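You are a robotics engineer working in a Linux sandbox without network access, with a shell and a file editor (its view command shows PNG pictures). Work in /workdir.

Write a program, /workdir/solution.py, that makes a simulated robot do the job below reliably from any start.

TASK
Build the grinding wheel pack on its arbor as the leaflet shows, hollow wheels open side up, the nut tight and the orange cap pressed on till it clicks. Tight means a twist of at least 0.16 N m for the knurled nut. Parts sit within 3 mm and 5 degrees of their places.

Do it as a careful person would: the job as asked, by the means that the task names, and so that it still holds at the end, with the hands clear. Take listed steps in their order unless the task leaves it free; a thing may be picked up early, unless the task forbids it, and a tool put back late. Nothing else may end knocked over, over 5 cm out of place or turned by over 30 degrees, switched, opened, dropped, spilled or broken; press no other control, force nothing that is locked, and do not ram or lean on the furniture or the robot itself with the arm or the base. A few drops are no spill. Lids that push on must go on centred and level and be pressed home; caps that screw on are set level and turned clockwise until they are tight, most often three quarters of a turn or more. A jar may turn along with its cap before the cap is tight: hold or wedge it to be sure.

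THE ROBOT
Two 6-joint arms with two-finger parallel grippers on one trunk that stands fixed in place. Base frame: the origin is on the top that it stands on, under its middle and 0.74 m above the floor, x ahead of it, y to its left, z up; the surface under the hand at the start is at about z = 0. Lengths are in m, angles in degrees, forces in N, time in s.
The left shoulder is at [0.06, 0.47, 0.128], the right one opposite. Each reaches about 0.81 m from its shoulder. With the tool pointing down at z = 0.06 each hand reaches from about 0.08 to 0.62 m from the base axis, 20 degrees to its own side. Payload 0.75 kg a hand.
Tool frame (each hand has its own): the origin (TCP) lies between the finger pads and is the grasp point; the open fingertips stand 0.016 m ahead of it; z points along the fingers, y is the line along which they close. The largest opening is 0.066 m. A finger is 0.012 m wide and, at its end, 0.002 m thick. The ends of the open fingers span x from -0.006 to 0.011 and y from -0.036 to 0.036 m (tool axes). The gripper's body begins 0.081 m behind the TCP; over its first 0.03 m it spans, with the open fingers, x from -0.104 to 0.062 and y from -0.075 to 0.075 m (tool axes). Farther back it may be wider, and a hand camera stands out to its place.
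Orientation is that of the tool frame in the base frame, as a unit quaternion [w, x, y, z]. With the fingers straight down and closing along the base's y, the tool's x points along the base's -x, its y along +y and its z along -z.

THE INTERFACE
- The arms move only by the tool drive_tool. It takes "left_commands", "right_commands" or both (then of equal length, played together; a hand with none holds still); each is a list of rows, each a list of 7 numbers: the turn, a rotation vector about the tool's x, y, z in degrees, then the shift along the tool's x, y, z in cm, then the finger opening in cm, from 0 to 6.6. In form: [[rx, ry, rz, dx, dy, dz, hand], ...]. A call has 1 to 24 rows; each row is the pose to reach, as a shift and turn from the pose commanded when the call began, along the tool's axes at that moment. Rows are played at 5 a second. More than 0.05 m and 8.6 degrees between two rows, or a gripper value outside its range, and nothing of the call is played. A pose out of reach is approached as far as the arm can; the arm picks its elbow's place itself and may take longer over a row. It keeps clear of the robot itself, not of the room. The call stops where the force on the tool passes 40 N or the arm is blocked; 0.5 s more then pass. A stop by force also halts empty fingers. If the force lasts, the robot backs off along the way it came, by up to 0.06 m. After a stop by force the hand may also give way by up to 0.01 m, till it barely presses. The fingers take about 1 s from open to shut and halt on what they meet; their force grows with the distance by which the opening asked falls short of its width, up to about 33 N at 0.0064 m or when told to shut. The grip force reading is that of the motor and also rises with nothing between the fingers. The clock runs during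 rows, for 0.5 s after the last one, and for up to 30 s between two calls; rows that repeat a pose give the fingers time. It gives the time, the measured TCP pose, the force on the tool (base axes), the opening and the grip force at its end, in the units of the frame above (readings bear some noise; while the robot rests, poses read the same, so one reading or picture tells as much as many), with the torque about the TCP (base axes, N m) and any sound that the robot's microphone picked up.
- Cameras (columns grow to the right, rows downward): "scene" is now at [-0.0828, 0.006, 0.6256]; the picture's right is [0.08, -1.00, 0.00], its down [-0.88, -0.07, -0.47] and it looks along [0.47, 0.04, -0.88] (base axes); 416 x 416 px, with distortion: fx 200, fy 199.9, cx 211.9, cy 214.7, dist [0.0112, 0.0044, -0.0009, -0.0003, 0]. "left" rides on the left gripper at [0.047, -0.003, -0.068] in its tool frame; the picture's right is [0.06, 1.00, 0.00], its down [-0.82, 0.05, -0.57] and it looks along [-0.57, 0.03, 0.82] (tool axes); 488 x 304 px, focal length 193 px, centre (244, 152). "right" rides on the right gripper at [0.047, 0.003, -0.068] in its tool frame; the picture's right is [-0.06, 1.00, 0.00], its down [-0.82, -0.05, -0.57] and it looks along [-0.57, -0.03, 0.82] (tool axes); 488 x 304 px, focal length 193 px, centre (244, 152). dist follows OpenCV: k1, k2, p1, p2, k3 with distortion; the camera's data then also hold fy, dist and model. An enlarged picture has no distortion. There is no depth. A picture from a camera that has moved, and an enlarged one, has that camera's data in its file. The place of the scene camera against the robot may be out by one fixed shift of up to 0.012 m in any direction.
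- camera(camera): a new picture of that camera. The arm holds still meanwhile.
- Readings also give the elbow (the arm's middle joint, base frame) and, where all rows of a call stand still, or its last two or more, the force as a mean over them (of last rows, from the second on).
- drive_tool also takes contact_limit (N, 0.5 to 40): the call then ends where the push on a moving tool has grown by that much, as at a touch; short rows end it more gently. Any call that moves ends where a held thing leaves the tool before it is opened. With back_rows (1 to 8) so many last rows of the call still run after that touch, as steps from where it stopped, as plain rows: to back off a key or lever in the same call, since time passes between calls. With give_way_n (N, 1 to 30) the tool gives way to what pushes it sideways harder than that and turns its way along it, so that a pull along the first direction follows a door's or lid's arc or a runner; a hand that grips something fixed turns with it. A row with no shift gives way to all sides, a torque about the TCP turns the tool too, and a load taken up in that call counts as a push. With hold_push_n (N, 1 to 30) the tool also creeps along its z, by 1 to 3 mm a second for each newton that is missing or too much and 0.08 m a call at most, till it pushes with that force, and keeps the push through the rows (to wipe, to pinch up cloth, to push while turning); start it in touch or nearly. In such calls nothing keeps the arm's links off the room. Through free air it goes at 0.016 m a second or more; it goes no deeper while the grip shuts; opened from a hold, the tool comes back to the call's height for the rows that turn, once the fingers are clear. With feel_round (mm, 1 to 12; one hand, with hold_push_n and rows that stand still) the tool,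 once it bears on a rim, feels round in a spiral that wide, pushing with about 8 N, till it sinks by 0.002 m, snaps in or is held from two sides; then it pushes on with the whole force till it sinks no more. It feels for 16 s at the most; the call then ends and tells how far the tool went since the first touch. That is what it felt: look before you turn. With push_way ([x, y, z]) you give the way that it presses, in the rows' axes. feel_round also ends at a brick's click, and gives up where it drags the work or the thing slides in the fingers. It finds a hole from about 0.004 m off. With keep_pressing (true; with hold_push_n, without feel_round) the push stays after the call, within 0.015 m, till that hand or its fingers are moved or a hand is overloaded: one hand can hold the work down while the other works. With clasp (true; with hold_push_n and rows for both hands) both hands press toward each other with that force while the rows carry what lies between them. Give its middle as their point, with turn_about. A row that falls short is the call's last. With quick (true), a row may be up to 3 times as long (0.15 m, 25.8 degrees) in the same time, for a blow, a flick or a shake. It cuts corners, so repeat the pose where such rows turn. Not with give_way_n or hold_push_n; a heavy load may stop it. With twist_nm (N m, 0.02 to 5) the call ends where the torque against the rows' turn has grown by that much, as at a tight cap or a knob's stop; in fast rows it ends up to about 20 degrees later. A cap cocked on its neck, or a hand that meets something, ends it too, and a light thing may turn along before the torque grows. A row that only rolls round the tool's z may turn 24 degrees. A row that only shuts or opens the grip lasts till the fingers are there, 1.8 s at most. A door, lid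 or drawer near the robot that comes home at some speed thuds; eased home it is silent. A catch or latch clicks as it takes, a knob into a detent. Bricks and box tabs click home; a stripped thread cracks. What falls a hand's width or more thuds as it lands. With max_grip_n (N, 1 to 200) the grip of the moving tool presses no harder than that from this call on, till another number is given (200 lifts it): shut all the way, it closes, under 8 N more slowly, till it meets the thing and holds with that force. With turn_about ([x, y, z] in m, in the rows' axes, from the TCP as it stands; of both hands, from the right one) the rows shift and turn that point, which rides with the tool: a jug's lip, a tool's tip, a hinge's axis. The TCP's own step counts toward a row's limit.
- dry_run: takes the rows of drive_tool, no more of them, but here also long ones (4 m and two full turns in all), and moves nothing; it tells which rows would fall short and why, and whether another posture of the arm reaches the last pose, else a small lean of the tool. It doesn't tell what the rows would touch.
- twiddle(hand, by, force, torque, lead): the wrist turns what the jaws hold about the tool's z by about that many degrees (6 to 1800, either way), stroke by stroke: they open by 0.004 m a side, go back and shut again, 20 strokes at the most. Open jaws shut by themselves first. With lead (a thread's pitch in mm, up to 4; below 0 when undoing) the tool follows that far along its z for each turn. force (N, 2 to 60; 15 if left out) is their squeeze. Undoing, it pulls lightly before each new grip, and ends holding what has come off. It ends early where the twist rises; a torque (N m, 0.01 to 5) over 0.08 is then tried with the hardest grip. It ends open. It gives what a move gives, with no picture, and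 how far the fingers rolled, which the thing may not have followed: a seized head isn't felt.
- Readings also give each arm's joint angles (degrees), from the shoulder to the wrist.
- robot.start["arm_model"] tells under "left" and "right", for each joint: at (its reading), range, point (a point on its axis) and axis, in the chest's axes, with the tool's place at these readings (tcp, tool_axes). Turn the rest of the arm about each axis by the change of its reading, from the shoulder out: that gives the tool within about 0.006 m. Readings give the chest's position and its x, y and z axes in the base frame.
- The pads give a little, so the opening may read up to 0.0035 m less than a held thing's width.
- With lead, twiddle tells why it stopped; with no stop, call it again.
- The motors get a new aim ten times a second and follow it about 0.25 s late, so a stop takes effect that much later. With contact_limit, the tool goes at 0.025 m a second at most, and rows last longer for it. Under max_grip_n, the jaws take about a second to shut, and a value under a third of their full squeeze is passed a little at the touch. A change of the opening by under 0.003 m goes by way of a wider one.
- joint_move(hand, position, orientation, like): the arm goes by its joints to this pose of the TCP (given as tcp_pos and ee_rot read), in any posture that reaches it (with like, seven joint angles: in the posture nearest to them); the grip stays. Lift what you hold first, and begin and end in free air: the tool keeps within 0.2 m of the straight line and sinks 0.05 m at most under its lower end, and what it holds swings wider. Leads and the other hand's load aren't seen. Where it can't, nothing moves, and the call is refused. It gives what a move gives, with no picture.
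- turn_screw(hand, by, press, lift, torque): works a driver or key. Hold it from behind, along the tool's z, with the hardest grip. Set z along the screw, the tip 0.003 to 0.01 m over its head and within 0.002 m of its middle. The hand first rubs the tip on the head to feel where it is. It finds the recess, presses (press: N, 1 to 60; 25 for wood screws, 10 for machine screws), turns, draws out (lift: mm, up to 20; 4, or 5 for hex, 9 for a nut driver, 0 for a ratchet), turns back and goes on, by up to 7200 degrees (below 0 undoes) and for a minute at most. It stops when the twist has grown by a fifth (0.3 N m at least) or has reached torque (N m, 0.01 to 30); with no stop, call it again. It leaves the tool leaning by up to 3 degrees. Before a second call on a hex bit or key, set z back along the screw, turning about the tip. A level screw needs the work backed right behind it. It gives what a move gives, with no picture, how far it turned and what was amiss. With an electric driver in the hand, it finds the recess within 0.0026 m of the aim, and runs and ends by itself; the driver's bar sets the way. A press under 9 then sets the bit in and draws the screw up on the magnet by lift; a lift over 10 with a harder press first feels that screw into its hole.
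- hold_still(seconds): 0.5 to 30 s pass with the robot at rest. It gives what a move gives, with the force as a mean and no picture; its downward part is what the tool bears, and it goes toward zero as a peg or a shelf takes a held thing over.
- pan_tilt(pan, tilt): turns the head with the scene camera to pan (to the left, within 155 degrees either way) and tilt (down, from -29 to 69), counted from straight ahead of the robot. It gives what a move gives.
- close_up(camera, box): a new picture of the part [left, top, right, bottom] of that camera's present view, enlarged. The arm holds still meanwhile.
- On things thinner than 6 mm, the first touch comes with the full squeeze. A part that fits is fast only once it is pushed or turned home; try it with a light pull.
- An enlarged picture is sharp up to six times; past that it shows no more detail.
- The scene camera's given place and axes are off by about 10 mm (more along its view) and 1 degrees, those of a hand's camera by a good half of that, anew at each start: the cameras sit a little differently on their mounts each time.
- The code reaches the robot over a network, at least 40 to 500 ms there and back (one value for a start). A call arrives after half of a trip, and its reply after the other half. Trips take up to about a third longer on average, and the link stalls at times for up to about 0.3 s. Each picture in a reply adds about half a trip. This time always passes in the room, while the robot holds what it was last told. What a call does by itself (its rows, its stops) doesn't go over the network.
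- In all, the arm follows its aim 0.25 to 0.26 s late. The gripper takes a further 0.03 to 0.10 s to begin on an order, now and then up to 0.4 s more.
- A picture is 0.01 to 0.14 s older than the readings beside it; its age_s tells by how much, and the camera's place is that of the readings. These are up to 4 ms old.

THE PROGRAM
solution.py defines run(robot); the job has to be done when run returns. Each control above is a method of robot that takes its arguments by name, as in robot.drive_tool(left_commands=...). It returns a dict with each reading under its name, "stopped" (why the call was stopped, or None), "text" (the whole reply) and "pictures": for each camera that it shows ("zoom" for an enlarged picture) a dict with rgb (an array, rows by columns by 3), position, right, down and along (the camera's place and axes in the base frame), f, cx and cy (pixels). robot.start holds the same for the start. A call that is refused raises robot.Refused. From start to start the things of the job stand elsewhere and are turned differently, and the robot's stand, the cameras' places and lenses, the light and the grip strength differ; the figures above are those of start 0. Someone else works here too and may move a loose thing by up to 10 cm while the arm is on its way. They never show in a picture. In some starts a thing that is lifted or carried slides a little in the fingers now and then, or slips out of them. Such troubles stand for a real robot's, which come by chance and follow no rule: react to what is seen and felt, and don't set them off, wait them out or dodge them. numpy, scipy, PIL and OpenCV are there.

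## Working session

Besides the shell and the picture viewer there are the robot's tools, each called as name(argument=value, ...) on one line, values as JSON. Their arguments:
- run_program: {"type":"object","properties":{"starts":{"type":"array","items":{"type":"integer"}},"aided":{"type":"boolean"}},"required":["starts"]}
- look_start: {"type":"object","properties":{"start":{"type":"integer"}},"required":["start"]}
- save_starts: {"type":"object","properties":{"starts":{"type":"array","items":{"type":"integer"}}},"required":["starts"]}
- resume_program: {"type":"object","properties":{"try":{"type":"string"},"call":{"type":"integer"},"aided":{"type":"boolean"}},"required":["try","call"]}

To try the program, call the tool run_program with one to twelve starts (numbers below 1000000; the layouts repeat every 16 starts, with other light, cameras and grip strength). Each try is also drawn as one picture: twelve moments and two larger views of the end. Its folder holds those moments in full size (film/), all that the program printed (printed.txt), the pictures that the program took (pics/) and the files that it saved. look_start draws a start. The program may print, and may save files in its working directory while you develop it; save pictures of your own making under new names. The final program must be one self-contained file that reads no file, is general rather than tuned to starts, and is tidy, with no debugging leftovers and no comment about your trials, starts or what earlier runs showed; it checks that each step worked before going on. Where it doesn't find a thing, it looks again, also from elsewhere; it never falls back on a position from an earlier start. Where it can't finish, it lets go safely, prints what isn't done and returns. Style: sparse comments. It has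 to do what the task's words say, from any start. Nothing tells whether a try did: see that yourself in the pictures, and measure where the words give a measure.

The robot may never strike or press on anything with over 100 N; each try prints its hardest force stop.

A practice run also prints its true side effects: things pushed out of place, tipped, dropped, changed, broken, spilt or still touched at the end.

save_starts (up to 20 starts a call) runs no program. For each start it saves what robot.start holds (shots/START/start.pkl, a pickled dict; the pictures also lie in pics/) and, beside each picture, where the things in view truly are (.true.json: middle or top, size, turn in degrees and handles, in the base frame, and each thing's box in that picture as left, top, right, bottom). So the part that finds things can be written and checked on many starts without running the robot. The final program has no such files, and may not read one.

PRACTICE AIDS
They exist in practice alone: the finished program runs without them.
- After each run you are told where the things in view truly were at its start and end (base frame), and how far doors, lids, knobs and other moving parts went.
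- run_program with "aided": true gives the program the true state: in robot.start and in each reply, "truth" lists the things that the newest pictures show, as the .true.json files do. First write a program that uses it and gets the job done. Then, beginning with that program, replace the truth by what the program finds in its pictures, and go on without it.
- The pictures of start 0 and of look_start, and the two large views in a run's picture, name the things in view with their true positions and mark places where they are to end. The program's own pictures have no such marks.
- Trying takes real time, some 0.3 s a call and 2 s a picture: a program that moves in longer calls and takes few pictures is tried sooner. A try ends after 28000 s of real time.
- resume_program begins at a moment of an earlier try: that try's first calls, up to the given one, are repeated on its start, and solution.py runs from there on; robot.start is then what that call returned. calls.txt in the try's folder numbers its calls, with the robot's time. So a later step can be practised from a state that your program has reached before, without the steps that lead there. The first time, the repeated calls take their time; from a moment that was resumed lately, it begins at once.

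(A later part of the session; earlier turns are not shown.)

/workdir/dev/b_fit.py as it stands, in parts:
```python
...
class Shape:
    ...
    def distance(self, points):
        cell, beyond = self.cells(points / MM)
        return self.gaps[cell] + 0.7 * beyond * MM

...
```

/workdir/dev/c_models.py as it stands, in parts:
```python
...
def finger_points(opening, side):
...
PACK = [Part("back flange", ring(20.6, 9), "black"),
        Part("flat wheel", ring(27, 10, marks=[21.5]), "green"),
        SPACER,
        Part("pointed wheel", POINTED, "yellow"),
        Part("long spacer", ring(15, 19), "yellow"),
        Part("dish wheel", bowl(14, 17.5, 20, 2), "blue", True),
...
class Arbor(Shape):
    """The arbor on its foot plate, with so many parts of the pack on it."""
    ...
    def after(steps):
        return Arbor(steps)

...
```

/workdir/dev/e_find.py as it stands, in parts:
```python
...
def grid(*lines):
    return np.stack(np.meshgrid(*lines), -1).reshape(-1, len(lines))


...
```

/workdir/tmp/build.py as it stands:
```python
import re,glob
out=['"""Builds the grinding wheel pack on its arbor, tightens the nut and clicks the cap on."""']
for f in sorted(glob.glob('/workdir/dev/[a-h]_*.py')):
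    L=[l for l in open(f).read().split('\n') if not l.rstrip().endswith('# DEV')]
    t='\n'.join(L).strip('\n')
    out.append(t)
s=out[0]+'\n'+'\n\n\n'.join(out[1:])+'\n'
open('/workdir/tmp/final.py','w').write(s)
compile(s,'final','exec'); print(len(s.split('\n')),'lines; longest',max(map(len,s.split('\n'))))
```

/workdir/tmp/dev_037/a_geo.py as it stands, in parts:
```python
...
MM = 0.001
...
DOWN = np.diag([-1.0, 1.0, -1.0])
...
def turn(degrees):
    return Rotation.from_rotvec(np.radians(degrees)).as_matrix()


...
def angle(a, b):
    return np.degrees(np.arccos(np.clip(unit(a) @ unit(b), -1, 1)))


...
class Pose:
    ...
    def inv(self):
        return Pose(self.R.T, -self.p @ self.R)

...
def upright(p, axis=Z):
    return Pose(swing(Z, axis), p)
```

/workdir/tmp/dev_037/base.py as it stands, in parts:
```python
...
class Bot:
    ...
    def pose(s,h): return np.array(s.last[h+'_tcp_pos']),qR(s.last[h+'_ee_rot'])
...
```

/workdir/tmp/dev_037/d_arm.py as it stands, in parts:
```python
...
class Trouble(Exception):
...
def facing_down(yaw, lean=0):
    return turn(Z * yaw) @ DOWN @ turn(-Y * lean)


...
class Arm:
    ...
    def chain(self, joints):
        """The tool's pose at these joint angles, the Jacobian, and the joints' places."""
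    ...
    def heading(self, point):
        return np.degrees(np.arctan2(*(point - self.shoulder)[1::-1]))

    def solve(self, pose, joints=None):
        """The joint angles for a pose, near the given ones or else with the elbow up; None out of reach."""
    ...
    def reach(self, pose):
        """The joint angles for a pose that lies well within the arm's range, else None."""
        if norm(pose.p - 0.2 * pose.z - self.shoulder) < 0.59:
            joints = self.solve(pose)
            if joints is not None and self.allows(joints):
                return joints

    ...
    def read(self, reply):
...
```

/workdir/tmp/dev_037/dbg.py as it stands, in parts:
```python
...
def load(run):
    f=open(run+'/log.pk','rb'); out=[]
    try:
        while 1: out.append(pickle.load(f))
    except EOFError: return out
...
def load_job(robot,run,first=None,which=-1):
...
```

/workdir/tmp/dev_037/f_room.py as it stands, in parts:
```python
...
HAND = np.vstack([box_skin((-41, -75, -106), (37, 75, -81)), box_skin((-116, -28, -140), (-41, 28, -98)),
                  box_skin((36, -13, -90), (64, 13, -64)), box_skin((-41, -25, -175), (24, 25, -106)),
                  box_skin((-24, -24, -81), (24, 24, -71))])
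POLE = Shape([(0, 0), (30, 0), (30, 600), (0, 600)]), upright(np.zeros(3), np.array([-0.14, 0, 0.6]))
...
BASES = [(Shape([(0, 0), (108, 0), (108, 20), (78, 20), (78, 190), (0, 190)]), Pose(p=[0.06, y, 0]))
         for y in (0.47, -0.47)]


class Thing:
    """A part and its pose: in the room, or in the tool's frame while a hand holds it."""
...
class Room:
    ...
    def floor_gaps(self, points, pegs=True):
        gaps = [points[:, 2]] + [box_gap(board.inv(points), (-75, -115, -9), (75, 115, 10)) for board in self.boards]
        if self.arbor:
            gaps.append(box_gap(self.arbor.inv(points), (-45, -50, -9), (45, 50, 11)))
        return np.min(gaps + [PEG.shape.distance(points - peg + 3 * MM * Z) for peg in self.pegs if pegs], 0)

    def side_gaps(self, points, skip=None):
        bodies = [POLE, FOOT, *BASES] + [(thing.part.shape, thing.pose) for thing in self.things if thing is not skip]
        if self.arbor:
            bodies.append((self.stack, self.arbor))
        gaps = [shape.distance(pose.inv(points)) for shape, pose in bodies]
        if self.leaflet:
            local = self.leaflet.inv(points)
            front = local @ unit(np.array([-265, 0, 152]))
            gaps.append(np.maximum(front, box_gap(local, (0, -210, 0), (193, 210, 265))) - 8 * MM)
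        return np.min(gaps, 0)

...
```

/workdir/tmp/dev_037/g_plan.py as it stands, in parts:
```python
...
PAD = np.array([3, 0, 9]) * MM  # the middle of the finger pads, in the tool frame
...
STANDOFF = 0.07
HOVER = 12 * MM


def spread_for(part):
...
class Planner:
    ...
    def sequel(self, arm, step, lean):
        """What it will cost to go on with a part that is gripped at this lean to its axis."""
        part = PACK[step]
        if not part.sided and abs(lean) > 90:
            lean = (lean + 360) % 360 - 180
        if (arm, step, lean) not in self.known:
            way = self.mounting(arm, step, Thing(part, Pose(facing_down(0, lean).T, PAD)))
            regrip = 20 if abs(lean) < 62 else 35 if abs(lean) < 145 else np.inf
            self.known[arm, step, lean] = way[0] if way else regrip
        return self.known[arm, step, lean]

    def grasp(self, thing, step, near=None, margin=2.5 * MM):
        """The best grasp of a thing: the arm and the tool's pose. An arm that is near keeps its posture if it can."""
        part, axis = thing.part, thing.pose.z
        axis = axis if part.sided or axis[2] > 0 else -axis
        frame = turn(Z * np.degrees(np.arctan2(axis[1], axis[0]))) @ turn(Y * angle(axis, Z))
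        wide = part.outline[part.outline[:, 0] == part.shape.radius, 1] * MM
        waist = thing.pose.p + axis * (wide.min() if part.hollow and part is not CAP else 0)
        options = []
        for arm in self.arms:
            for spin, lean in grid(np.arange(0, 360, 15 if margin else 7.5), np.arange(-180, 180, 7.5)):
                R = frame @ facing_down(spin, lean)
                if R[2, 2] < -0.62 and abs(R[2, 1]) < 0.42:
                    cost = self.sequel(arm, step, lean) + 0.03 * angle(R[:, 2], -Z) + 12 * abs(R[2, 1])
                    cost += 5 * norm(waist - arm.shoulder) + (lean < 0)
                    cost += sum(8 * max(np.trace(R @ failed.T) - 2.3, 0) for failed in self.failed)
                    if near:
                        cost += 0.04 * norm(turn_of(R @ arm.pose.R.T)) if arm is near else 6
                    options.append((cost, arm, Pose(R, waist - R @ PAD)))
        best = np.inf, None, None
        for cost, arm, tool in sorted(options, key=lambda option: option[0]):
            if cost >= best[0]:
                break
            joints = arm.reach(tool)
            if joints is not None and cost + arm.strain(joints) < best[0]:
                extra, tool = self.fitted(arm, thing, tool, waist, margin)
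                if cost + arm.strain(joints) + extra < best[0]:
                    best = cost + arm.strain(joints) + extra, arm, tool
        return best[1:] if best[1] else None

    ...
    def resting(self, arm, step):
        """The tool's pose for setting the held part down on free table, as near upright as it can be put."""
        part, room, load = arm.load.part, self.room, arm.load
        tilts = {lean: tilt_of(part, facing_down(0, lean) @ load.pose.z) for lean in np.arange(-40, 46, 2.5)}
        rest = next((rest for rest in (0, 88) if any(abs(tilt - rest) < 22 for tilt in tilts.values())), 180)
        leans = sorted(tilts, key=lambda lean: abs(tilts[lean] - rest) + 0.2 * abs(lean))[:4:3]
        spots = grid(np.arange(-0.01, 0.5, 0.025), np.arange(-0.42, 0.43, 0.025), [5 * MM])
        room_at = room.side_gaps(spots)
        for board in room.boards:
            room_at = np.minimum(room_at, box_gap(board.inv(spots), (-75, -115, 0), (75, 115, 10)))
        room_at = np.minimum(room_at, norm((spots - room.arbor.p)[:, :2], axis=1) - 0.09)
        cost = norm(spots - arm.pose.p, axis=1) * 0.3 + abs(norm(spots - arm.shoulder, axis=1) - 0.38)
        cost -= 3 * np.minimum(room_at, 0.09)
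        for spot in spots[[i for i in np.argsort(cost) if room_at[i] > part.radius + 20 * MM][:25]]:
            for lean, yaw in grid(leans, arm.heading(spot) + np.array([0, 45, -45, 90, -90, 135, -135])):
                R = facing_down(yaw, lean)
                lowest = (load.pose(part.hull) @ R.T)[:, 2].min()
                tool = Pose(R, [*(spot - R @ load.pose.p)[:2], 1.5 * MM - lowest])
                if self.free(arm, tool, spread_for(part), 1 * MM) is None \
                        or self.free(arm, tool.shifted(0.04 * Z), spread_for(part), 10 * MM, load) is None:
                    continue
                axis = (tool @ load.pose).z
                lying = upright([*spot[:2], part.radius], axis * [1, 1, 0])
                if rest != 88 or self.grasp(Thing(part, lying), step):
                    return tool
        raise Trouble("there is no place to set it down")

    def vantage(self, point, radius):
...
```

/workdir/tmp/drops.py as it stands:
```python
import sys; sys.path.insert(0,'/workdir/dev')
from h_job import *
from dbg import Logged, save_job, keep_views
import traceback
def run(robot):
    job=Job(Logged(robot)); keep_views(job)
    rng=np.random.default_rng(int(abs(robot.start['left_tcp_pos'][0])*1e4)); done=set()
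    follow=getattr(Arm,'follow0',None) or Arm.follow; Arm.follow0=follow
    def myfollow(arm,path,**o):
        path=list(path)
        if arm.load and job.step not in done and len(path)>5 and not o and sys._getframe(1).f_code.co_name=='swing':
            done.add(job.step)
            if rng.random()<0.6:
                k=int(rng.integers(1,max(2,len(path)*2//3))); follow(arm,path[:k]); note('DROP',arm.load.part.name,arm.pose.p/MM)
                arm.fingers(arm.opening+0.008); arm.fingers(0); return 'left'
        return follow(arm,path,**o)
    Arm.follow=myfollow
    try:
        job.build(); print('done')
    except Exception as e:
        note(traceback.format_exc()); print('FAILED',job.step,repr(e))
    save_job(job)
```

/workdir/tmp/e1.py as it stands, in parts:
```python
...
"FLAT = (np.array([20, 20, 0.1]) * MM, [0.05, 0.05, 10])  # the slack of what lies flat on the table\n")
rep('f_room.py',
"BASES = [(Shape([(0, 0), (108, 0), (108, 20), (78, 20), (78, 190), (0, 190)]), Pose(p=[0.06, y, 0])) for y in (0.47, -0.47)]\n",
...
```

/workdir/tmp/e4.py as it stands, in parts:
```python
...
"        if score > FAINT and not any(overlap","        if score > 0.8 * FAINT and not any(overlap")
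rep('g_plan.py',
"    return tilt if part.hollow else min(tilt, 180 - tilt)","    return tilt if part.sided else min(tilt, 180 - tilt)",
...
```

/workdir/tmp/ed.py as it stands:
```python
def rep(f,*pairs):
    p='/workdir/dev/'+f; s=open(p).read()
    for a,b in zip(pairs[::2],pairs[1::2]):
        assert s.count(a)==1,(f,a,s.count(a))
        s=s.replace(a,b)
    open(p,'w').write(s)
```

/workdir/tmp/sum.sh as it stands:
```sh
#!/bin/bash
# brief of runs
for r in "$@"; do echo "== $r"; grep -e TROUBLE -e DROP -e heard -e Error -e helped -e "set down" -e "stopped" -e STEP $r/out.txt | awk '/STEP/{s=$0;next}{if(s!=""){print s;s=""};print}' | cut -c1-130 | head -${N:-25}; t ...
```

```bash
cd /workdir; cat > tmp/e9.py <<'E'
import sys; sys.path.insert(0,'tmp')
from ed import rep
rep('f_room.py',
"""         for y in (0.47, -0.47)]
""","""         for y in (0.47, -0.47)]
WALL = 0.48  # how far behind the arbor the bench ends at the wall
""",
"""        if self.arbor:
            bodies.append((self.stack, self.arbor))
        gaps = [shape.distance(pose.inv(points)) for shape, pose in bodies]
""","""        gaps = [shape.distance(pose.inv(points)) for shape, pose in bodies]
        if self.arbor:
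            local = self.arbor.inv(points)
            gaps += [self.stack.distance(local), WALL - local[:, 0]]
""")
rep('g_plan.py',
"""HOVER = 12 * MM
""","""HOVER = 12 * MM
REGRIP = 20  # the cost of setting a part down to grip it anew
""",
"""            regrip = 20 if abs(lean) < 62 else 35 if abs(lean) < 145 else np.inf
""","""            regrip = REGRIP if abs(lean) < 62 else 1.75 * REGRIP if abs(lean) < 145 else np.inf
""",
"""    def grasp(self, thing, step, near=None, margin=2.5 * MM):
        \"\"\"The best grasp of a thing: the arm and the tool's pose. An arm that is near keeps its posture if it can.\"\"\"
""","""    def grasp(self, thing, step, near=None, margin=2.5 * MM, direct=False):
        \"\"\"The best grasp of a thing: the arm and the tool's pose. An arm that is near keeps its posture if it can.
        A direct grasp is one that leads onto the arbor with no new grip.\"\"\"
""",
"""                if R[2, 2] < -0.62 and abs(R[2, 1]) < 0.42:
""","""                if R[2, 2] < -0.62 and abs(R[2, 1]) < 0.42 and not (direct and self.sequel(arm, step, lean) >= REGRIP):
""",
"""        cost -= 3 * np.minimum(room_at, 0.09)
        for spot in spots[[i for i in np.argsort(cost) if room_at[i] > part.radius + 20 * MM][:25]]:
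            for lean, yaw in grid(leans, arm.heading(spot) + np.array([0, 45, -45, 90, -90, 135, -135])):
""","""        cost -= 3 * np.minimum(room_at, 0.09)
        spare = None
        for spot in spots[[i for i in np.argsort(cost) if room_at[i] > part.radius + 20 * MM][:25]]:
            for lean, yaw in grid(leans, arm.heading(spot) + np.array([0, 45, -45, 90, -90, 135, -135, 180])):
""",
"""                if rest != 88 or self.grasp(Thing(part, lying), step):
                    return tool
        raise Trouble("there is no place to set it down")
""","""                if rest != 88 or self.grasp(Thing(part, lying), step, direct=True):
                    return tool
                spare = spare or tool
        if not spare:
            raise Trouble("there is no place to set it down")
        return spare
""")
E
python3 tmp/e9.py; cat > tmp/t20.py <<'E'
import sys,time,types,glob,pickle; sys.path[:0]=['/workdir/dev']
from h_job import *
import dbg
np.set_printoptions(precision=0,suppress=True)
for run in sys.argv[1:]:
    L=dbg.load(run); robot=types.SimpleNamespace(start=L[0][2]); 
    job=dbg.load_job(robot,run); room,plan=job.room,job.plan; room.things=[]
    print(run,room.arbor.p/MM)
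    for step in (10,9,7,5,2):
        part=PACK[step]; room.stack=Arbor.after(step)
        for arm in job.arms:
            print(' ',part.name,arm.side,'sequel',[round(plan.sequel(arm,step,l),1) for l in (-45,-30,0,30,45)])
            for lean in (142.5,-142.5,112,-112,90,-90):
                if not part.sided and abs(lean)>100: continue
                arm.joints=arm.reach(Pose(DOWN,[0.25,arm.sign*0.28,0.1]))-arm.offsets
                arm.load=Thing(part,Pose(facing_down(0,lean).T,PAD)); t=time.time()
                try: tool=plan.resting(arm,step)
                except Trouble as e: print('    ',lean,e); continue
                t=time.time()-t; P=tool@arm.load.pose; arm.load=None
                tilt=angle(P.z,Z); 
                if abs(tilt-90)<25:
                    g=plan.grasp(Thing(part,upright([*P.p[:2],part.radius],P.z*[1,1,0])),step)
                    o=(g[0].side,round(angle(g[1].z,-P.z*[1,1,0]))) if g else None
                else: o='-'
                if step==10 or t>3 or (o!='-' and (o is None or 48<o[1]<(180 if part.sided else 132))): print('    ',lean,P.p/MM,round(tilt),o,round(t,1))
E
python3 tmp/t20.py runs/042_start244 2>&1 | tail -60
```

```text
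runs/042_start244 [215.  -9.   0.]
  orange cap left sequel [np.float64(1.3), np.float64(1.1), np.float64(0.9), np.float64(-0.0), np.float64(1.1)]
     142.5 [290. 205.  13.] 97 ('left', 45) 0.4
     -142.5 [290. 205.  14.] 102 ('left', 45) 0.2
     112 [290. 205.  13.] 87 ('left', 45) 0.5
     -112 [290. 205.  13.] 87 ('left', 45) 0.2
     90 [290. 205.  13.] 88 ('left', 45) 0.5
     -90 [290. 205.  13.] 88 ('left', 45) 0.2
  orange cap right sequel [np.float64(1.3), np.float64(1.1), np.float64(-0.0), np.float64(-0.0), np.float64(1.2)]
     142.5 [ 415. -420.   13.] 97 ('right', 45) 0.1
     -142.5 [ 415. -420.   14.] 102 ('right', 45) 0.2
     112 [ 415. -420.   13.] 87 ('right', 45) 0.2
     -112 [ 415. -420.   13.] 87 ('right', 45) 0.2
     90 [ 415. -420.   13.] 88 ('right', 45) 0.3
     -90 [ 415. -420.   13.] 88 ('right', 45) 0.2
  knurled nut left sequel [np.float64(1.4), np.float64(1.3), np.float64(1.1), np.float64(0.2), np.float64(1.5)]
  knurled nut right sequel [np.float64(1.4), np.float64(1.3), np.float64(0.1), np.float64(0.2), np.float64(1.5)]
  cup wheel left sequel [np.float64(1.3), np.float64(1.2), np.float64(1.0), np.float64(0.0), np.float64(1.4)]
  cup wheel right sequel [np.float64(1.3), np.float64(1.1), np.float64(0.0), np.float64(0.0), np.float64(1.4)]
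  dish wheel left sequel [np.float64(1.3), np.float64(1.2), np.float64(0.8), np.float64(0.0), np.float64(1.5)]
  dish wheel right sequel [np.float64(1.3), np.float64(1.1), np.float64(0.0), np.float64(0.0), np.float64(1.5)]
  short spacer left sequel [np.float64(1.7), np.float64(2.0), np.float64(1.6), np.float64(0.7), np.float64(1.8)]
  short spacer right sequel [np.float64(1.7), np.float64(2.0), np.float64(0.8), np.float64(0.9), np.float64(1.8)]
```

```bash
cd /workdir; python3 tmp/t20.py runs/042_start243 2>&1 | grep -v sequel | tail -30; awk 'length>120 && !/# DEV/{print FILENAME": "FNR}' dev/[a-h]_*.py; cp tmp/drops.py solution.py
```

```text
runs/042_start243 [126.  -8.   0.]
     142.5 [365. 280.  13.] 97 ('left', 45) 0.2
     -142.5 [365. 280.  14.] 102 ('left', 45) 0.2
     112 [365. 280.  13.] 87 ('left', 45) 0.2
     -112 [365. 280.  13.] 87 ('left', 45) 0.2
     90 [365. 280.  13.] 88 ('left', 45) 0.4
     -90 [365. 280.  13.] 88 ('left', 45) 0.2
     142.5 [ 365. -420.   13.] 97 ('right', 45) 2.5
     -142.5 [ 365. -420.   14.] 102 ('right', 45) 1.6
     112 [ 365. -420.   13.] 87 ('right', 45) 1.7
     -112 [ 365. -420.   13.] 87 ('right', 45) 1.8
     90 [ 415. -420.   13.] 92 ('right', 45) 0.1
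     -90 [ 340. -420.   13.] 88 ('right', 45) 1.8
```

run_program(starts=[243,248,255,256])

```text
start 243: the program ran to its end; ended at 1154 s after 767 calls; force stops 0; side effects: none; picture: runs/043_start243/film.png
truly, at the start (base frame, m): back flange middle [0.101, -0.147, 0.023], turned -90.0 degrees; flat grinding wheel middle [0.087, 0.105, 0.023], turned -90.0 degrees; short spacer middle [0.167, 0.265, 0.023], turned -90.0 degrees; pointed grinding wheel middle [0.167, 0.185, 0.023], turned -90.0 degrees; long spacer middle [0.234, 0.262, 0.01], turned -76.0 degrees; dish grinding wheel middle [-0.012, 0.198, 0.007], turned 107.0 degrees; short spacer middle [0.181, -0.228, 0.023], turned -90.0 degrees; cup grinding wheel middle [-0.003, -0.205, 0.01], turned -8.0 degrees; clamp collar middle [0.087, 0.185, 0.023], turned -90.0 degrees; knurled nut middle [0.258, -0.129, 0.01], turned -9.0 degrees; thread cap middle [0.161, -0.336, 0.018], turned -21.0 degrees; wheel pack leaflet middle [0.425, -0.127, 0.133], turned -95.0 degrees; peg board middle [0.127, 0.185, 0.012], turned -90.0 degrees; peg board middle [0.141, -0.228, 0.012], turned -90.0 degrees
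truly, at the end (base frame, m): flat grinding wheel middle [0.117, -0.01, 0.058], turned 147.0 degrees; pointed grinding wheel middle [0.117, -0.01, 0.078], turned -117.0 degrees; long spacer middle [0.117, -0.01, 0.093], turned -142.0 degrees; dish grinding wheel middle [0.117, -0.01, 0.109], turned 129.0 degrees; cup grinding wheel middle [0.117, -0.01, 0.13], turned -170.0 degrees; clamp collar middle [0.117, -0.01, 0.133], turned -138.0 degrees; knurled nut middle [0.117, -0.01, 0.148], turned -2.0 degrees; thread cap middle [0.117, -0.01, 0.169], turned -178.0 degrees; peg board middle [0.141, -0.228, 0.012], turned -90.0 degrees; label feeder middle [0.301, 0.755, 0.038], turned -90.0 degrees; peg board middle [0.127, 0.185, 0.012], turned -90.0 degrees; wheel pack leaflet middle [0.425, -0.127, 0.133], turned -95.0 degrees; work shorts middle [-0.011, -0.752, 0.032], its own corners (two of the hem, then the upper outer ends) [[-0.055, -0.744, 0.001], [-0.045, -0.857, 0.001], [0.064, -0.866, 0.006], [0.085, -0.745, 0.002]], the middle of its top edge [0.022, -0.827, 0.001], 19% lying open
done

start 248: the program ran to its end; ended at 5843 s after 2720 calls; force stops 1, the hardest at 54 N; side effects: wp vee was dropped, not set down; wp cup was dropped, not set down; wp nut was dropped, not set down; picture: runs/043_start248/film.png
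truly, at the start (base frame, m): back flange middle [0.04, -0.181, 0.023], turned -74.0 degrees; flat grinding wheel middle [0.078, 0.134, 0.023], turned -99.0 degrees; short spacer middle [0.182, 0.279, 0.023], turned -99.0 degrees; pointed grinding wheel middle [0.17, 0.2, 0.023], turned -99.0 degrees; long spacer middle [0.253, -0.133, 0.01], turned -80.0 degrees; dish grinding wheel middle [0.113, 0.325, 0.018], turned -116.0 degrees; short spacer middle [0.139, -0.235, 0.023], turned -74.0 degrees; cup grinding wheel middle [0.221, 0.024, 0.01], turned 45.0 degrees; clamp collar middle [0.091, 0.213, 0.023], turned -99.0 degrees; knurled nut middle [0.0, 0.152, 0.01], turned 83.0 degrees; thread cap middle [0.092, -0.088, 0.008], turned -6.0 degrees; wheel pack leaflet middle [0.438, 0.053, 0.133], turned -88.0 degrees; peg board middle [0.13, 0.207, 0.012], turned -99.0 degrees; peg board middle [0.101, -0.246, 0.012], turned -74.0 degrees
truly, at the end (base frame, m): flat grinding wheel middle [0.117, -0.01, 0.058], turned -86.0 degrees; pointed grinding wheel middle [0.117, -0.01, 0.078], turned -73.0 degrees; long spacer middle [0.117, -0.01, 0.093], turned 8.0 degrees; dish grinding wheel middle [0.117, -0.01, 0.109], turned 0.0 degrees; cup grinding wheel middle [0.117, -0.01, 0.13], turned 26.0 degrees; clamp collar middle [0.117, -0.01, 0.133], turned 141.0 degrees; knurled nut middle [0.054, 0.017, 0.015], turned 47.0 degrees; thread cap middle [0.334, -0.09, 0.008], turned 140.0 degrees; peg board middle [0.101, -0.246, 0.012], turned -74.0 degrees; shipping label middle [0.275, 0.755, 0.075], turned -90.0 degrees; label feeder middle [0.301, 0.755, 0.038], turned -90.0 degrees; peg board middle [0.13, 0.207, 0.012], turned -99.0 degrees
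FAILED 9 Trouble("it isn't where it was seen")

start 255: the program ran to its end; ended at 1240 s after 823 calls; force stops 0; side effects: none; picture: runs/043_start255/film.png
truly, at the start (base frame, m): back flange middle [0.171, -0.114, 0.023], turned -104.0 degrees; flat grinding wheel middle [0.175, 0.126, 0.023], turned -76.0 degrees; short spacer middle [0.213, 0.301, 0.023], turned -76.0 degrees; pointed grinding wheel middle [0.233, 0.223, 0.023], turned -76.0 degrees; long spacer middle [0.375, -0.098, 0.01], turned 90.0 degrees; dish grinding wheel middle [0.086, 0.25, 0.012], turned 105.0 degrees; short spacer middle [0.229, -0.212, 0.023], turned -104.0 degrees; cup grinding wheel middle [0.052, -0.315, 0.01], turned -101.0 degrees; clamp collar middle [0.155, 0.204, 0.023], turned -76.0 degrees; knurled nut middle [0.259, -0.269, 0.017], turned 68.0 degrees; thread cap middle [0.35, -0.036, 0.008], turned 121.0 degrees; wheel pack leaflet middle [0.515, 0.111, 0.133], turned -89.0 degrees; peg board middle [0.19, -0.202, 0.012], turned -104.0 degrees; peg board middle [0.194, 0.214, 0.012], turned -76.0 degrees
truly, at the end (base frame, m): flat grinding wheel middle [0.267, -0.01, 0.058], turned -147.0 degrees; short spacer middle [0.267, -0.01, 0.068], turned -4.0 degrees; pointed grinding wheel middle [0.267, -0.01, 0.078], turned 177.0 degrees; long spacer middle [0.267, -0.01, 0.093], turned -67.0 degrees; dish grinding wheel middle [0.267, -0.01, 0.109], turned -154.0 degrees; cup grinding wheel middle [0.267, -0.01, 0.13], turned -73.0 degrees; clamp collar middle [0.267, -0.01, 0.133], turned -115.0 degrees; knurled nut middle [0.267, -0.01, 0.148], turned 174.0 degrees; thread cap middle [0.267, -0.01, 0.169], turned 169.0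 degrees; peg board middle [0.194, 0.214, 0.012], turned -76.0 degrees; peg board middle [0.189, -0.202, 0.012], turned -105.0 degrees; shipping label middle [0.425, 0.755, 0.075], turned -90.0 degrees; work shorts middle [0.14, -0.752, 0.032], its own corners (two of the hem, then the upper outer ends) [[0.095, -0.744, 0.001], [0.106, -0.857, 0.001], [0.215, -0.866, 0.006], [0.235, -0.745, 0.002]], the middle of its top edge [0.172, -0.827, 0.001], 19% lying open; label feeder middle [0.451, 0.755, 0.038], turned -90.0 degrees; wheel pack leaflet middle [0.515, 0.111, 0.133], turned -89.0 degrees
done

start 256: the program ran to its end; ended at 6267 s after 2579 calls; force stops 0; side effects: wp flange was dropped, not set down; wp flat was dropped, not set down; wp long was dropped, not set down; picture: runs/043_start256/film.png
truly, at the start (base frame, m): back flange middle [0.315, -0.136, 0.023], turned -93.0 degrees; flat grinding wheel middle [0.182, 0.151, 0.023], turned -109.0 degrees; short spacer middle [0.31, 0.276, 0.023], turned -109.0 degrees; pointed grinding wheel middle [0.284, 0.2, 0.023], turned -109.0 degrees; long spacer middle [0.337, -0.01, 0.01], turned -91.0 degrees; dish grinding wheel middle [0.207, 0.38, 0.007], turned 31.0 degrees; short spacer middle [0.391, -0.22, 0.023], turned -93.0 degrees; cup grinding wheel middle [0.138, -0.193, 0.01], turned 29.0 degrees; clamp collar middle [0.208, 0.226, 0.023], turned -109.0 degrees; knurled nut middle [0.178, -0.316, 0.01], turned 24.0 degrees; thread cap middle [0.274, -0.097, 0.013], turned -17.0 degrees; peg board middle [0.246, 0.213, 0.012], turned -109.0 degrees; peg board middle [0.351, -0.218, 0.012], turned -93.0 degrees; wheel pack leaflet middle [0.575, -0.007, 0.133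], turned -97.0 degrees
truly, at the end (base frame, m): back flange middle [0.267, -0.01, 0.049], turned 111.0 degrees; flat grinding wheel middle [0.267, -0.01, 0.058], turned -179.0 degrees; short spacer middle [0.023, -0.009, 0.015], turned -164.0 degrees; pointed grinding wheel middle [0.267, -0.01, 0.078], turned -144.0 degrees; long spacer middle [0.688, 0.603, 0.007], turned 90.0 degrees; dish grinding wheel middle [0.207, 0.38, 0.007], turned 31.0 degrees; short spacer middle [0.267, -0.01, 0.068], turned 170.0 degrees; cup grinding wheel middle [0.138, -0.193, 0.01], turned 29.0 degrees; clamp collar middle [0.208, 0.227, 0.023], turned -109.0 degrees; knurled nut middle [0.178, -0.316, 0.01], turned 24.0 degrees; thread cap middle [0.27, -0.107, 0.011], turned -71.0 degrees; peg board middle [0.35, -0.218, 0.012], turned -93.0 degrees; peg board middle [0.245, 0.214, 0.012], turned -109.0 degrees; shipping label middle [0.425, 0.755, 0.075], turned -90.0 degrees; wheel pack leaflet middle [0.575, -0.007, 0.133], turned -97.0 degrees; label feeder middle [0.451, 0.755, 0.038], turned -90.0 degrees
FAILED 4 Trouble("it isn't to be seen")
```

```bash
cd /workdir; N=45 tmp/sum.sh runs/043_start248; N=30 tmp/sum.sh runs/043_start256
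```

```text
== runs/043_start248
[38 54s] STEP 0 back flange
[52 91s] DROP back flange [ 63.6 -86.9 151.9]
[53 92s]    heard thud
[54 94s] TROUBLE the arm was stopped on its way
[149 254s] STEP 3 pointed wheel
[163 275s] DROP pointed wheel [150.7  52.8 184. ]
[164 277s]    heard thud
[165 279s] TROUBLE the arm was stopped on its way
[212 353s] STEP 4 long spacer
[226 374s] DROP long spacer [213.7 -69.7 129.1]
[227 376s]    heard thud
[228 377s] TROUBLE the arm was stopped on its way
[295 479s] STEP 6 short spacer
[312 512s] DROP short spacer [ 140.9 -119.2  158.3]
[313 513s]    heard thud
[314 515s] TROUBLE the arm was stopped on its way
[361 578s] STEP 7 cup wheel
[375 598s] DROP cup wheel [129.9 -16.6 266.3]
[377 601s] TROUBLE the arm was stopped on its way
[419 662s] STEP 8 clamp collar
[433 682s] DROP clamp collar [ 89.3 201.9  82.6]
[435 685s] TROUBLE the arm was stopped on its way
[477 741s] STEP 9 knurled nut
[490 760s] DROP knurled nut [ 36.2  73.7 216.5]
[491 762s]    heard thud
[492 763s] TROUBLE the arm was stopped on its way
[530 855s] TROUBLE it isn't where it was seen
[627 1099s] TROUBLE it isn't where it was seen
[731 1354s] TROUBLE it isn't where it was seen
[838 1613s] TROUBLE the fingers can't get at it
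[933 1848s] TROUBLE it isn't where it was seen
[994 1953s]    stopped stopped in row 2 (left hand): the force on the tool passed its limit at 54 N (the readings
[994 1953s] TROUBLE the arm was stopped on its way
[1089 2167s] TROUBLE it isn't where it was seen
[1183 2391s] TROUBLE it isn't where it was seen
[1289 2614s] TROUBLE it isn't where it was seen
[1395 2862s] TROUBLE it isn't where it was seen
[1505 3121s] TROUBLE it isn't where it was seen
[1505 3121s] TROUBLE it isn't where it was seen
[1610 3361s] TROUBLE it isn't where it was seen
[1724 3597s] TROUBLE it isn't where it was seen
[1824 3824s] TROUBLE there is no free way
[1919 4042s] TROUBLE there is no free way
[2015 4261s] TROUBLE it isn't where it was seen
[2115 4479s] TROUBLE it isn't where it was seen
[2720 5843s] saved
== runs/043_start256
[40 78s] STEP 0 back flange
[55 111s] DROP back flange [287.6 -47.  200.4]
[57 114s] TROUBLE the arm was stopped on its way
[103 185s] STEP 1 flat wheel
[115 208s] DROP flat wheel [229.1  39.2 204.3]
[116 209s]    heard thud
[117 211s] TROUBLE the arm was stopped on its way
[170 302s]   helped on [-1.6  0.3 -1.8] [0.9 0.9 3. ]
[173 305s] STEP 2 short spacer
[187 336s] DROP short spacer [311.9  91.3 189.7]
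[188 337s]    heard thud
[189 338s] TROUBLE the arm was stopped on its way
[259 456s] STEP 4 long spacer
[272 486s] DROP long spacer [299.   -0.8 197.8]
[273 487s]    heard thud
[274 489s] TROUBLE the arm was stopped on its way
[379 790s] TROUBLE it isn't to be seen
[479 1074s] TROUBLE it isn't to be seen
[579 1340s] TROUBLE it isn't to be seen
[679 1597s] TROUBLE it isn't to be seen
[779 1842s] TROUBLE it isn't to be seen
[879 2096s] TROUBLE it isn't to be seen
[979 2351s] TROUBLE it isn't to be seen
[1079 2604s] TROUBLE it isn't to be seen
[1179 2848s] TROUBLE it isn't to be seen
[1279 3093s] TROUBLE it isn't to be seen
[1379 3334s] TROUBLE it isn't to be seen
[1379 3334s] TROUBLE it isn't to be seen
[1479 3577s] TROUBLE it isn't to be seen
[1579 3814s] TROUBLE it isn't to be seen
[2579 6267s] saved
```

View /workdir/runs/043_start248/film.png

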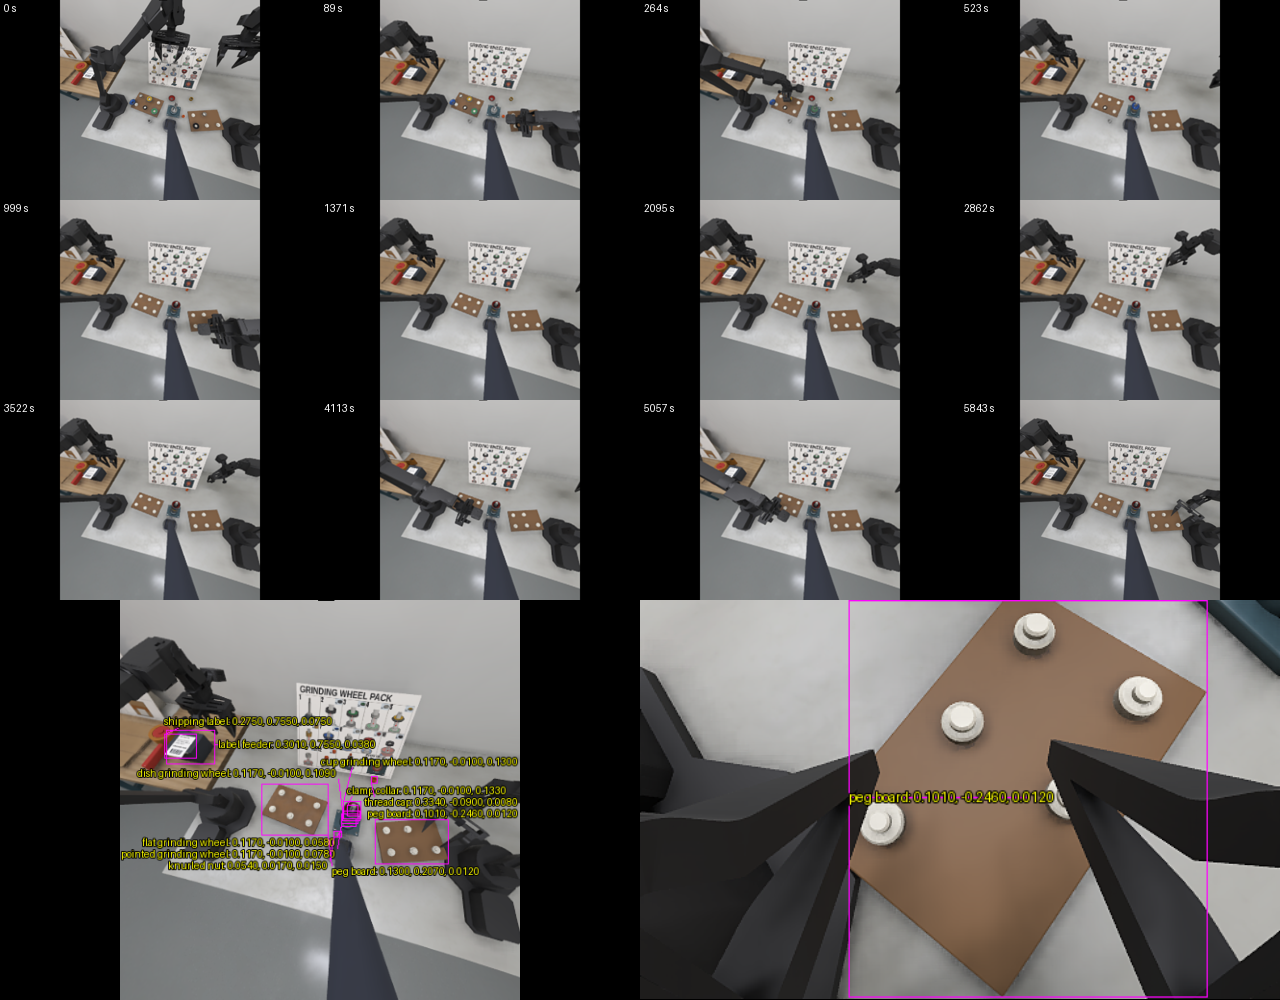

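```bash
cd /workdir; grep -v "settle\|leaflet" runs/043_start248/out.txt | awk -F'[][ ]' '$2>=490 && $2<=535' | cut -c1-150 | head -24; echo ...; grep -v "settle\|leaflet" runs/043_start248/out.txt | awk -F'[][ ]' '$2>=825 && $2<=840 || $2>=975 && $2<=996' | cut -c1-260 | head -30
echo; echo "found near the nut:"; grep "found knurled" runs/043_start248/out.txt | sed 's/.*nut //' | tr -d '[]' | awk '($2-54)^2+($3-17)^2<900' | head
python3 - <<'E'
import sys; sys.path[:0]=['/workdir/dev']
import dbg,numpy as np
L=dbg.load('runs/043_start248')
for i in (992,993,994):
    n,k,r=L[i]; print(i,n,r.get('left_tcp_pos'),r.get('left_ee_rot'),r.get('left_joint angles'),r.get('left_ft_force'),r.get('left_elbow'),r.get('stopped'))
E
```

```text
[490 760s] DROP knurled nut [ 36.2  73.7 216.5]
[491 762s]    heard thud
[492 763s] TROUBLE the arm was stopped on its way
[509 771s]   found orange cap 0.63 [331.  -88.6  15.6] 174.91
[509 771s]   found knurled nut 0.27 [59.8  4.3 16. ] 70.13
[512 786s]   on arbor 0.16 [0.5 0.2 5.3] 7.53 at seat 0.08
[515 793s]   found knurled nut 0.31 [52.9 22.1 14.5] 70.59
[527 834s]   found knurled nut 0.49 [51.7 22.5 15.1] 73.11
[530 855s]   inspect knurled nut 0.25 70.67 alike 0.23 72.5
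[530 855s]     rival 0.26 [ 2.9 -6.  -9. ]
[530 855s] TROUBLE it isn't where it was seen
...
[835 1604s]   grasp left lean 0.88 15.0 [ 55.4 -10.9 142.    1.1  49.3  65.6]
[838 1613s]   inspect knurled nut 0.53 5.14 alike 0.57 15.03
[838 1613s]     rival 0.48 [  4.3  -0.1 -24.8]
[838 1613s]     rested [187.4 281.2  -7.4] 15.03 0.57
[838 1613s] TROUBLE the fingers can't get at it
[977 1909s]   found knurled nut 0.31 [-55.9  19.4   6.6] 55.96
[991 1942s]   found knurled nut 0.38 [75.9 -7.2 19.7] 78.57
[994 1953s]    stopped stopped in row 2 (left hand): the force on the tool passed its limit at 54 N (the readings
[994 1953s] TROUBLE the arm was stopped on its way

found near the nut:
0.27 59.8  4.3 16.  70.13
0.31 52.9 22.1 14.5 70.59
0.49 51.7 22.5 15.1 73.11
0.29 59.8  2.1 15.7 69.86
0.35 51.9 22.7 15.1 74.03
0.26 59.8 17.6 14.3 68.37
0.25 59.9 17.8 13.9 68.51
0.26 54.4  3.   9.6 82.15
0.28 55.  18.7 11.5 85.6
0.29 60.7 -7.5 11.2 80.31
992 drive_tool [0.2635, 0.4548, 0.2181] [-0.001, 0.01, 1.0, -0.025] [1.5, -29.5, 0.0, 119.6, 2.9, 90.0, 0.3] [2.6, -1.0, 1.2] [-0.0361, 0.472, 0.4179] None
993 drive_tool [0.1124, 0.0137, 0.1824] [0.015, 0.049, 0.998, -0.028] [84.0, 17.7, 0.0, 75.0, -1.2, 83.9, 78.3] [6.0, 36.8, 11.9] [0.076, 0.323, 0.3959] None
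994 drive_tool [0.1123, 0.0148, 0.1829] [0.016, 0.049, 0.998, -0.021] [84.0, 18.0, 0.0, 74.5, -1.3, 84.9, 78.4] [-1.0, -2.0, 5.1] [0.0751, 0.3219, 0.3951] stopped in row 2 (left hand): the force on the tool passed its limit at 54 N (the readings are from after the stop); the commanded pose is now the measured one
```

```bash
cd /workdir; python3 - <<'E'
import sys,glob,os; sys.path[:0]=['/workdir/dev']
import dbg,numpy as np
n=0
for run in sorted(glob.glob('runs/02[1-9]_*')+glob.glob('runs/03*')+glob.glob('runs/040*')):
    if not os.path.exists(run+'/log.pk') or not os.path.exists(run+'/out.txt') or 'DROP' in open(run+'/out.txt').read(): continue
    try: L=dbg.load(run)
    except Exception as e: continue
    n+=1
    for i,(name,k,r) in enumerate(L):
        s=r.get('stopped') or ''
        if s and ('left the' in s or 'held' in s or 'lost' in s or 'slip' in s):
            side='left' if 'left_commands' in k else 'right'
            print(run[5:],i,np.round(np.array(r[side+'_tcp_pos'])*1000),len(k[side+'_commands']),s[:70])
print(n,'runs')
E
```

```text
023_start0 317 [258.  -4. 207.] 2 stopped in row 2 (right hand): the held thing left the tool; the comma
025_start7 257 [143. 185.  58.] 2 stopped in row 2 (left hand): the held thing left the tool; the comman
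026_start7 32 [130. 198.  76.] 2 stopped in row 2 (left hand): the held thing left the tool; the comman
028_start33 231 [292. -66.  68.] 2 stopped in row 2 (right hand): the held thing left the tool; the comma
028_start35 121 [174. 188.  78.] 14 stopped in row 1 (left hand): the held thing left the tool; the comman
028_start35 418 [106. -21. 163.] 1 stopped in row 1 (right hand): the held thing left the tool; the comma
028_start40 250 [104.  73. 164.] 16 stopped in row 10 (left hand): the held thing left the tool; the comma
030_start47 384 [288. -21. 158.] 11 stopped in row 4 (right hand): the held thing left the tool; the comma
031_start51 224 [  21. -150.  162.] 17 stopped in row 7 (right hand): the held thing left the tool; the comma
57 runs
```

```bash
cd /workdir; cat > tmp/t21.py <<'E'
import sys,types; sys.path[:0]=['/workdir/dev']
from h_job import *
import dbg
np.set_printoptions(precision=0,suppress=True,linewidth=200)
run='runs/043_start248'; L=dbg.load(run); robot=types.SimpleNamespace(start=L[0][2]); job=dbg.load_job(robot,run); room=job.room; room.things=[]
arm,other=job.arms
print('arbor',room.arbor.p/MM,'step',job.step)
for i in range(989,997):
    n,k,r=L[i]
    if 'left_tcp_pos' not in r: print(i,n); continue
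    arm.read(r); other.read(r); tool,_,places=arm.chain(arm.posture)
    F=tool(np.vstack([finger_points(arm.opening,1),finger_points(arm.opening,-1)])); H=tool(HAND)
    print(i,n,list(k),len(next(iter(k.values()))),'L',tool.p/MM,'open',round(arm.opening/MM),'R',other.pose.p/MM,'gaps',np.array(room.gaps(arm,arm.posture,arm.opening))/MM,
      'finger-stack',round(room.stack.distance(room.arbor.inv(F)).min()/MM,1),'hand-pole',round(POLE[0].distance(POLE[1].inv(H)).min()/MM),arm.force,arm.torque*10)
arm.read(L[992][2]); P0=arm.chain(arm.joints+arm.slack)[0]
for row in L[993][1]['left_commands'][-8:]:
    P=P0@Pose(turn(np.array(row[:3])),np.array(row[3:6])/100); q=arm.solve(P,arm.joints)+arm.offsets; print(arm.chain(q)[0].p/MM,np.array(room.gaps(arm,q,arm.opening))/MM)
print(np.array(L[994][1]['left_commands'])*[1,1,1,10,10,10,10])
E
python3 tmp/t21.py
```

```text
arbor [117. -11.   0.] step 9
989 drive_tool ['left_commands'] 15 L [265. 459. 219.] open 31 R [ 265. -458.  218.] gaps [189. 104.] finger-stack 334.4 hand-pole 326 [ 3. -1.  2.] [ 0. -1.  1.]
990 drive_tool ['right_commands'] 18 L [264. 458. 218.] open 31 R [  11. -124.  117.] gaps [188. 103.] finger-stack 334.1 hand-pole 326 [ 4. -1.  2.] [ 0. -0.  1.]
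991 close_up
992 drive_tool ['right_commands'] 17 L [264. 459. 218.] open 31 R [ 266. -458.  214.] gaps [188. 102.] finger-stack 334.1 hand-pole 326 [ 3. -1.  1.] [ 0. -0.  1.]
993 drive_tool ['left_commands'] 20 L [115.  14. 183.] open 26 R [ 266. -458.  215.] gaps [134.   1.] finger-stack 1.4 hand-pole 59 [ 6. 37. 12.] [-1. -1.  1.]
994 drive_tool ['left_commands'] 3 L [115.  15. 183.] open 29 R [ 266. -457.  216.] gaps [134.   2.] finger-stack 2.1 hand-pole 59 [-1. -2.  5.] [ 2.  0. -0.]
995 drive_tool ['left_commands'] 1 L [115.  18. 184.] open 33 R [ 267. -457.  216.] gaps [133.   2.] finger-stack 2.5 hand-pole 60 [ 0.  3. -2.] [ 0. -0.  0.]
996 drive_tool ['left_commands'] 2 L [115.  18. 184.] open 36 R [ 267. -457.  216.] gaps [132.   2.] finger-stack 2.3 hand-pole 60 [-0.  8. -2.] [ 3.  0. -0.]
[270. 162. 233.] [166. 113.]
[251. 130. 227.] [161. 128.]
[227. 100. 220.] [151. 112.]
[199.  71. 212.] [145.  84.]
[167.  45. 203.] [139.  51.]
[132.  22. 194.] [137.  15.]
[ 93.   2. 184.] [139.  17.]
[ 73.  -6. 178.] [139.  26.]
[[ -0.   2.   2.  20. -11.  16.  31.]
 [ -0.   3.   4.  39. -22.  31.  31.]
 [ -3.   4.   4.  40. -21.  56.  31.]]
```

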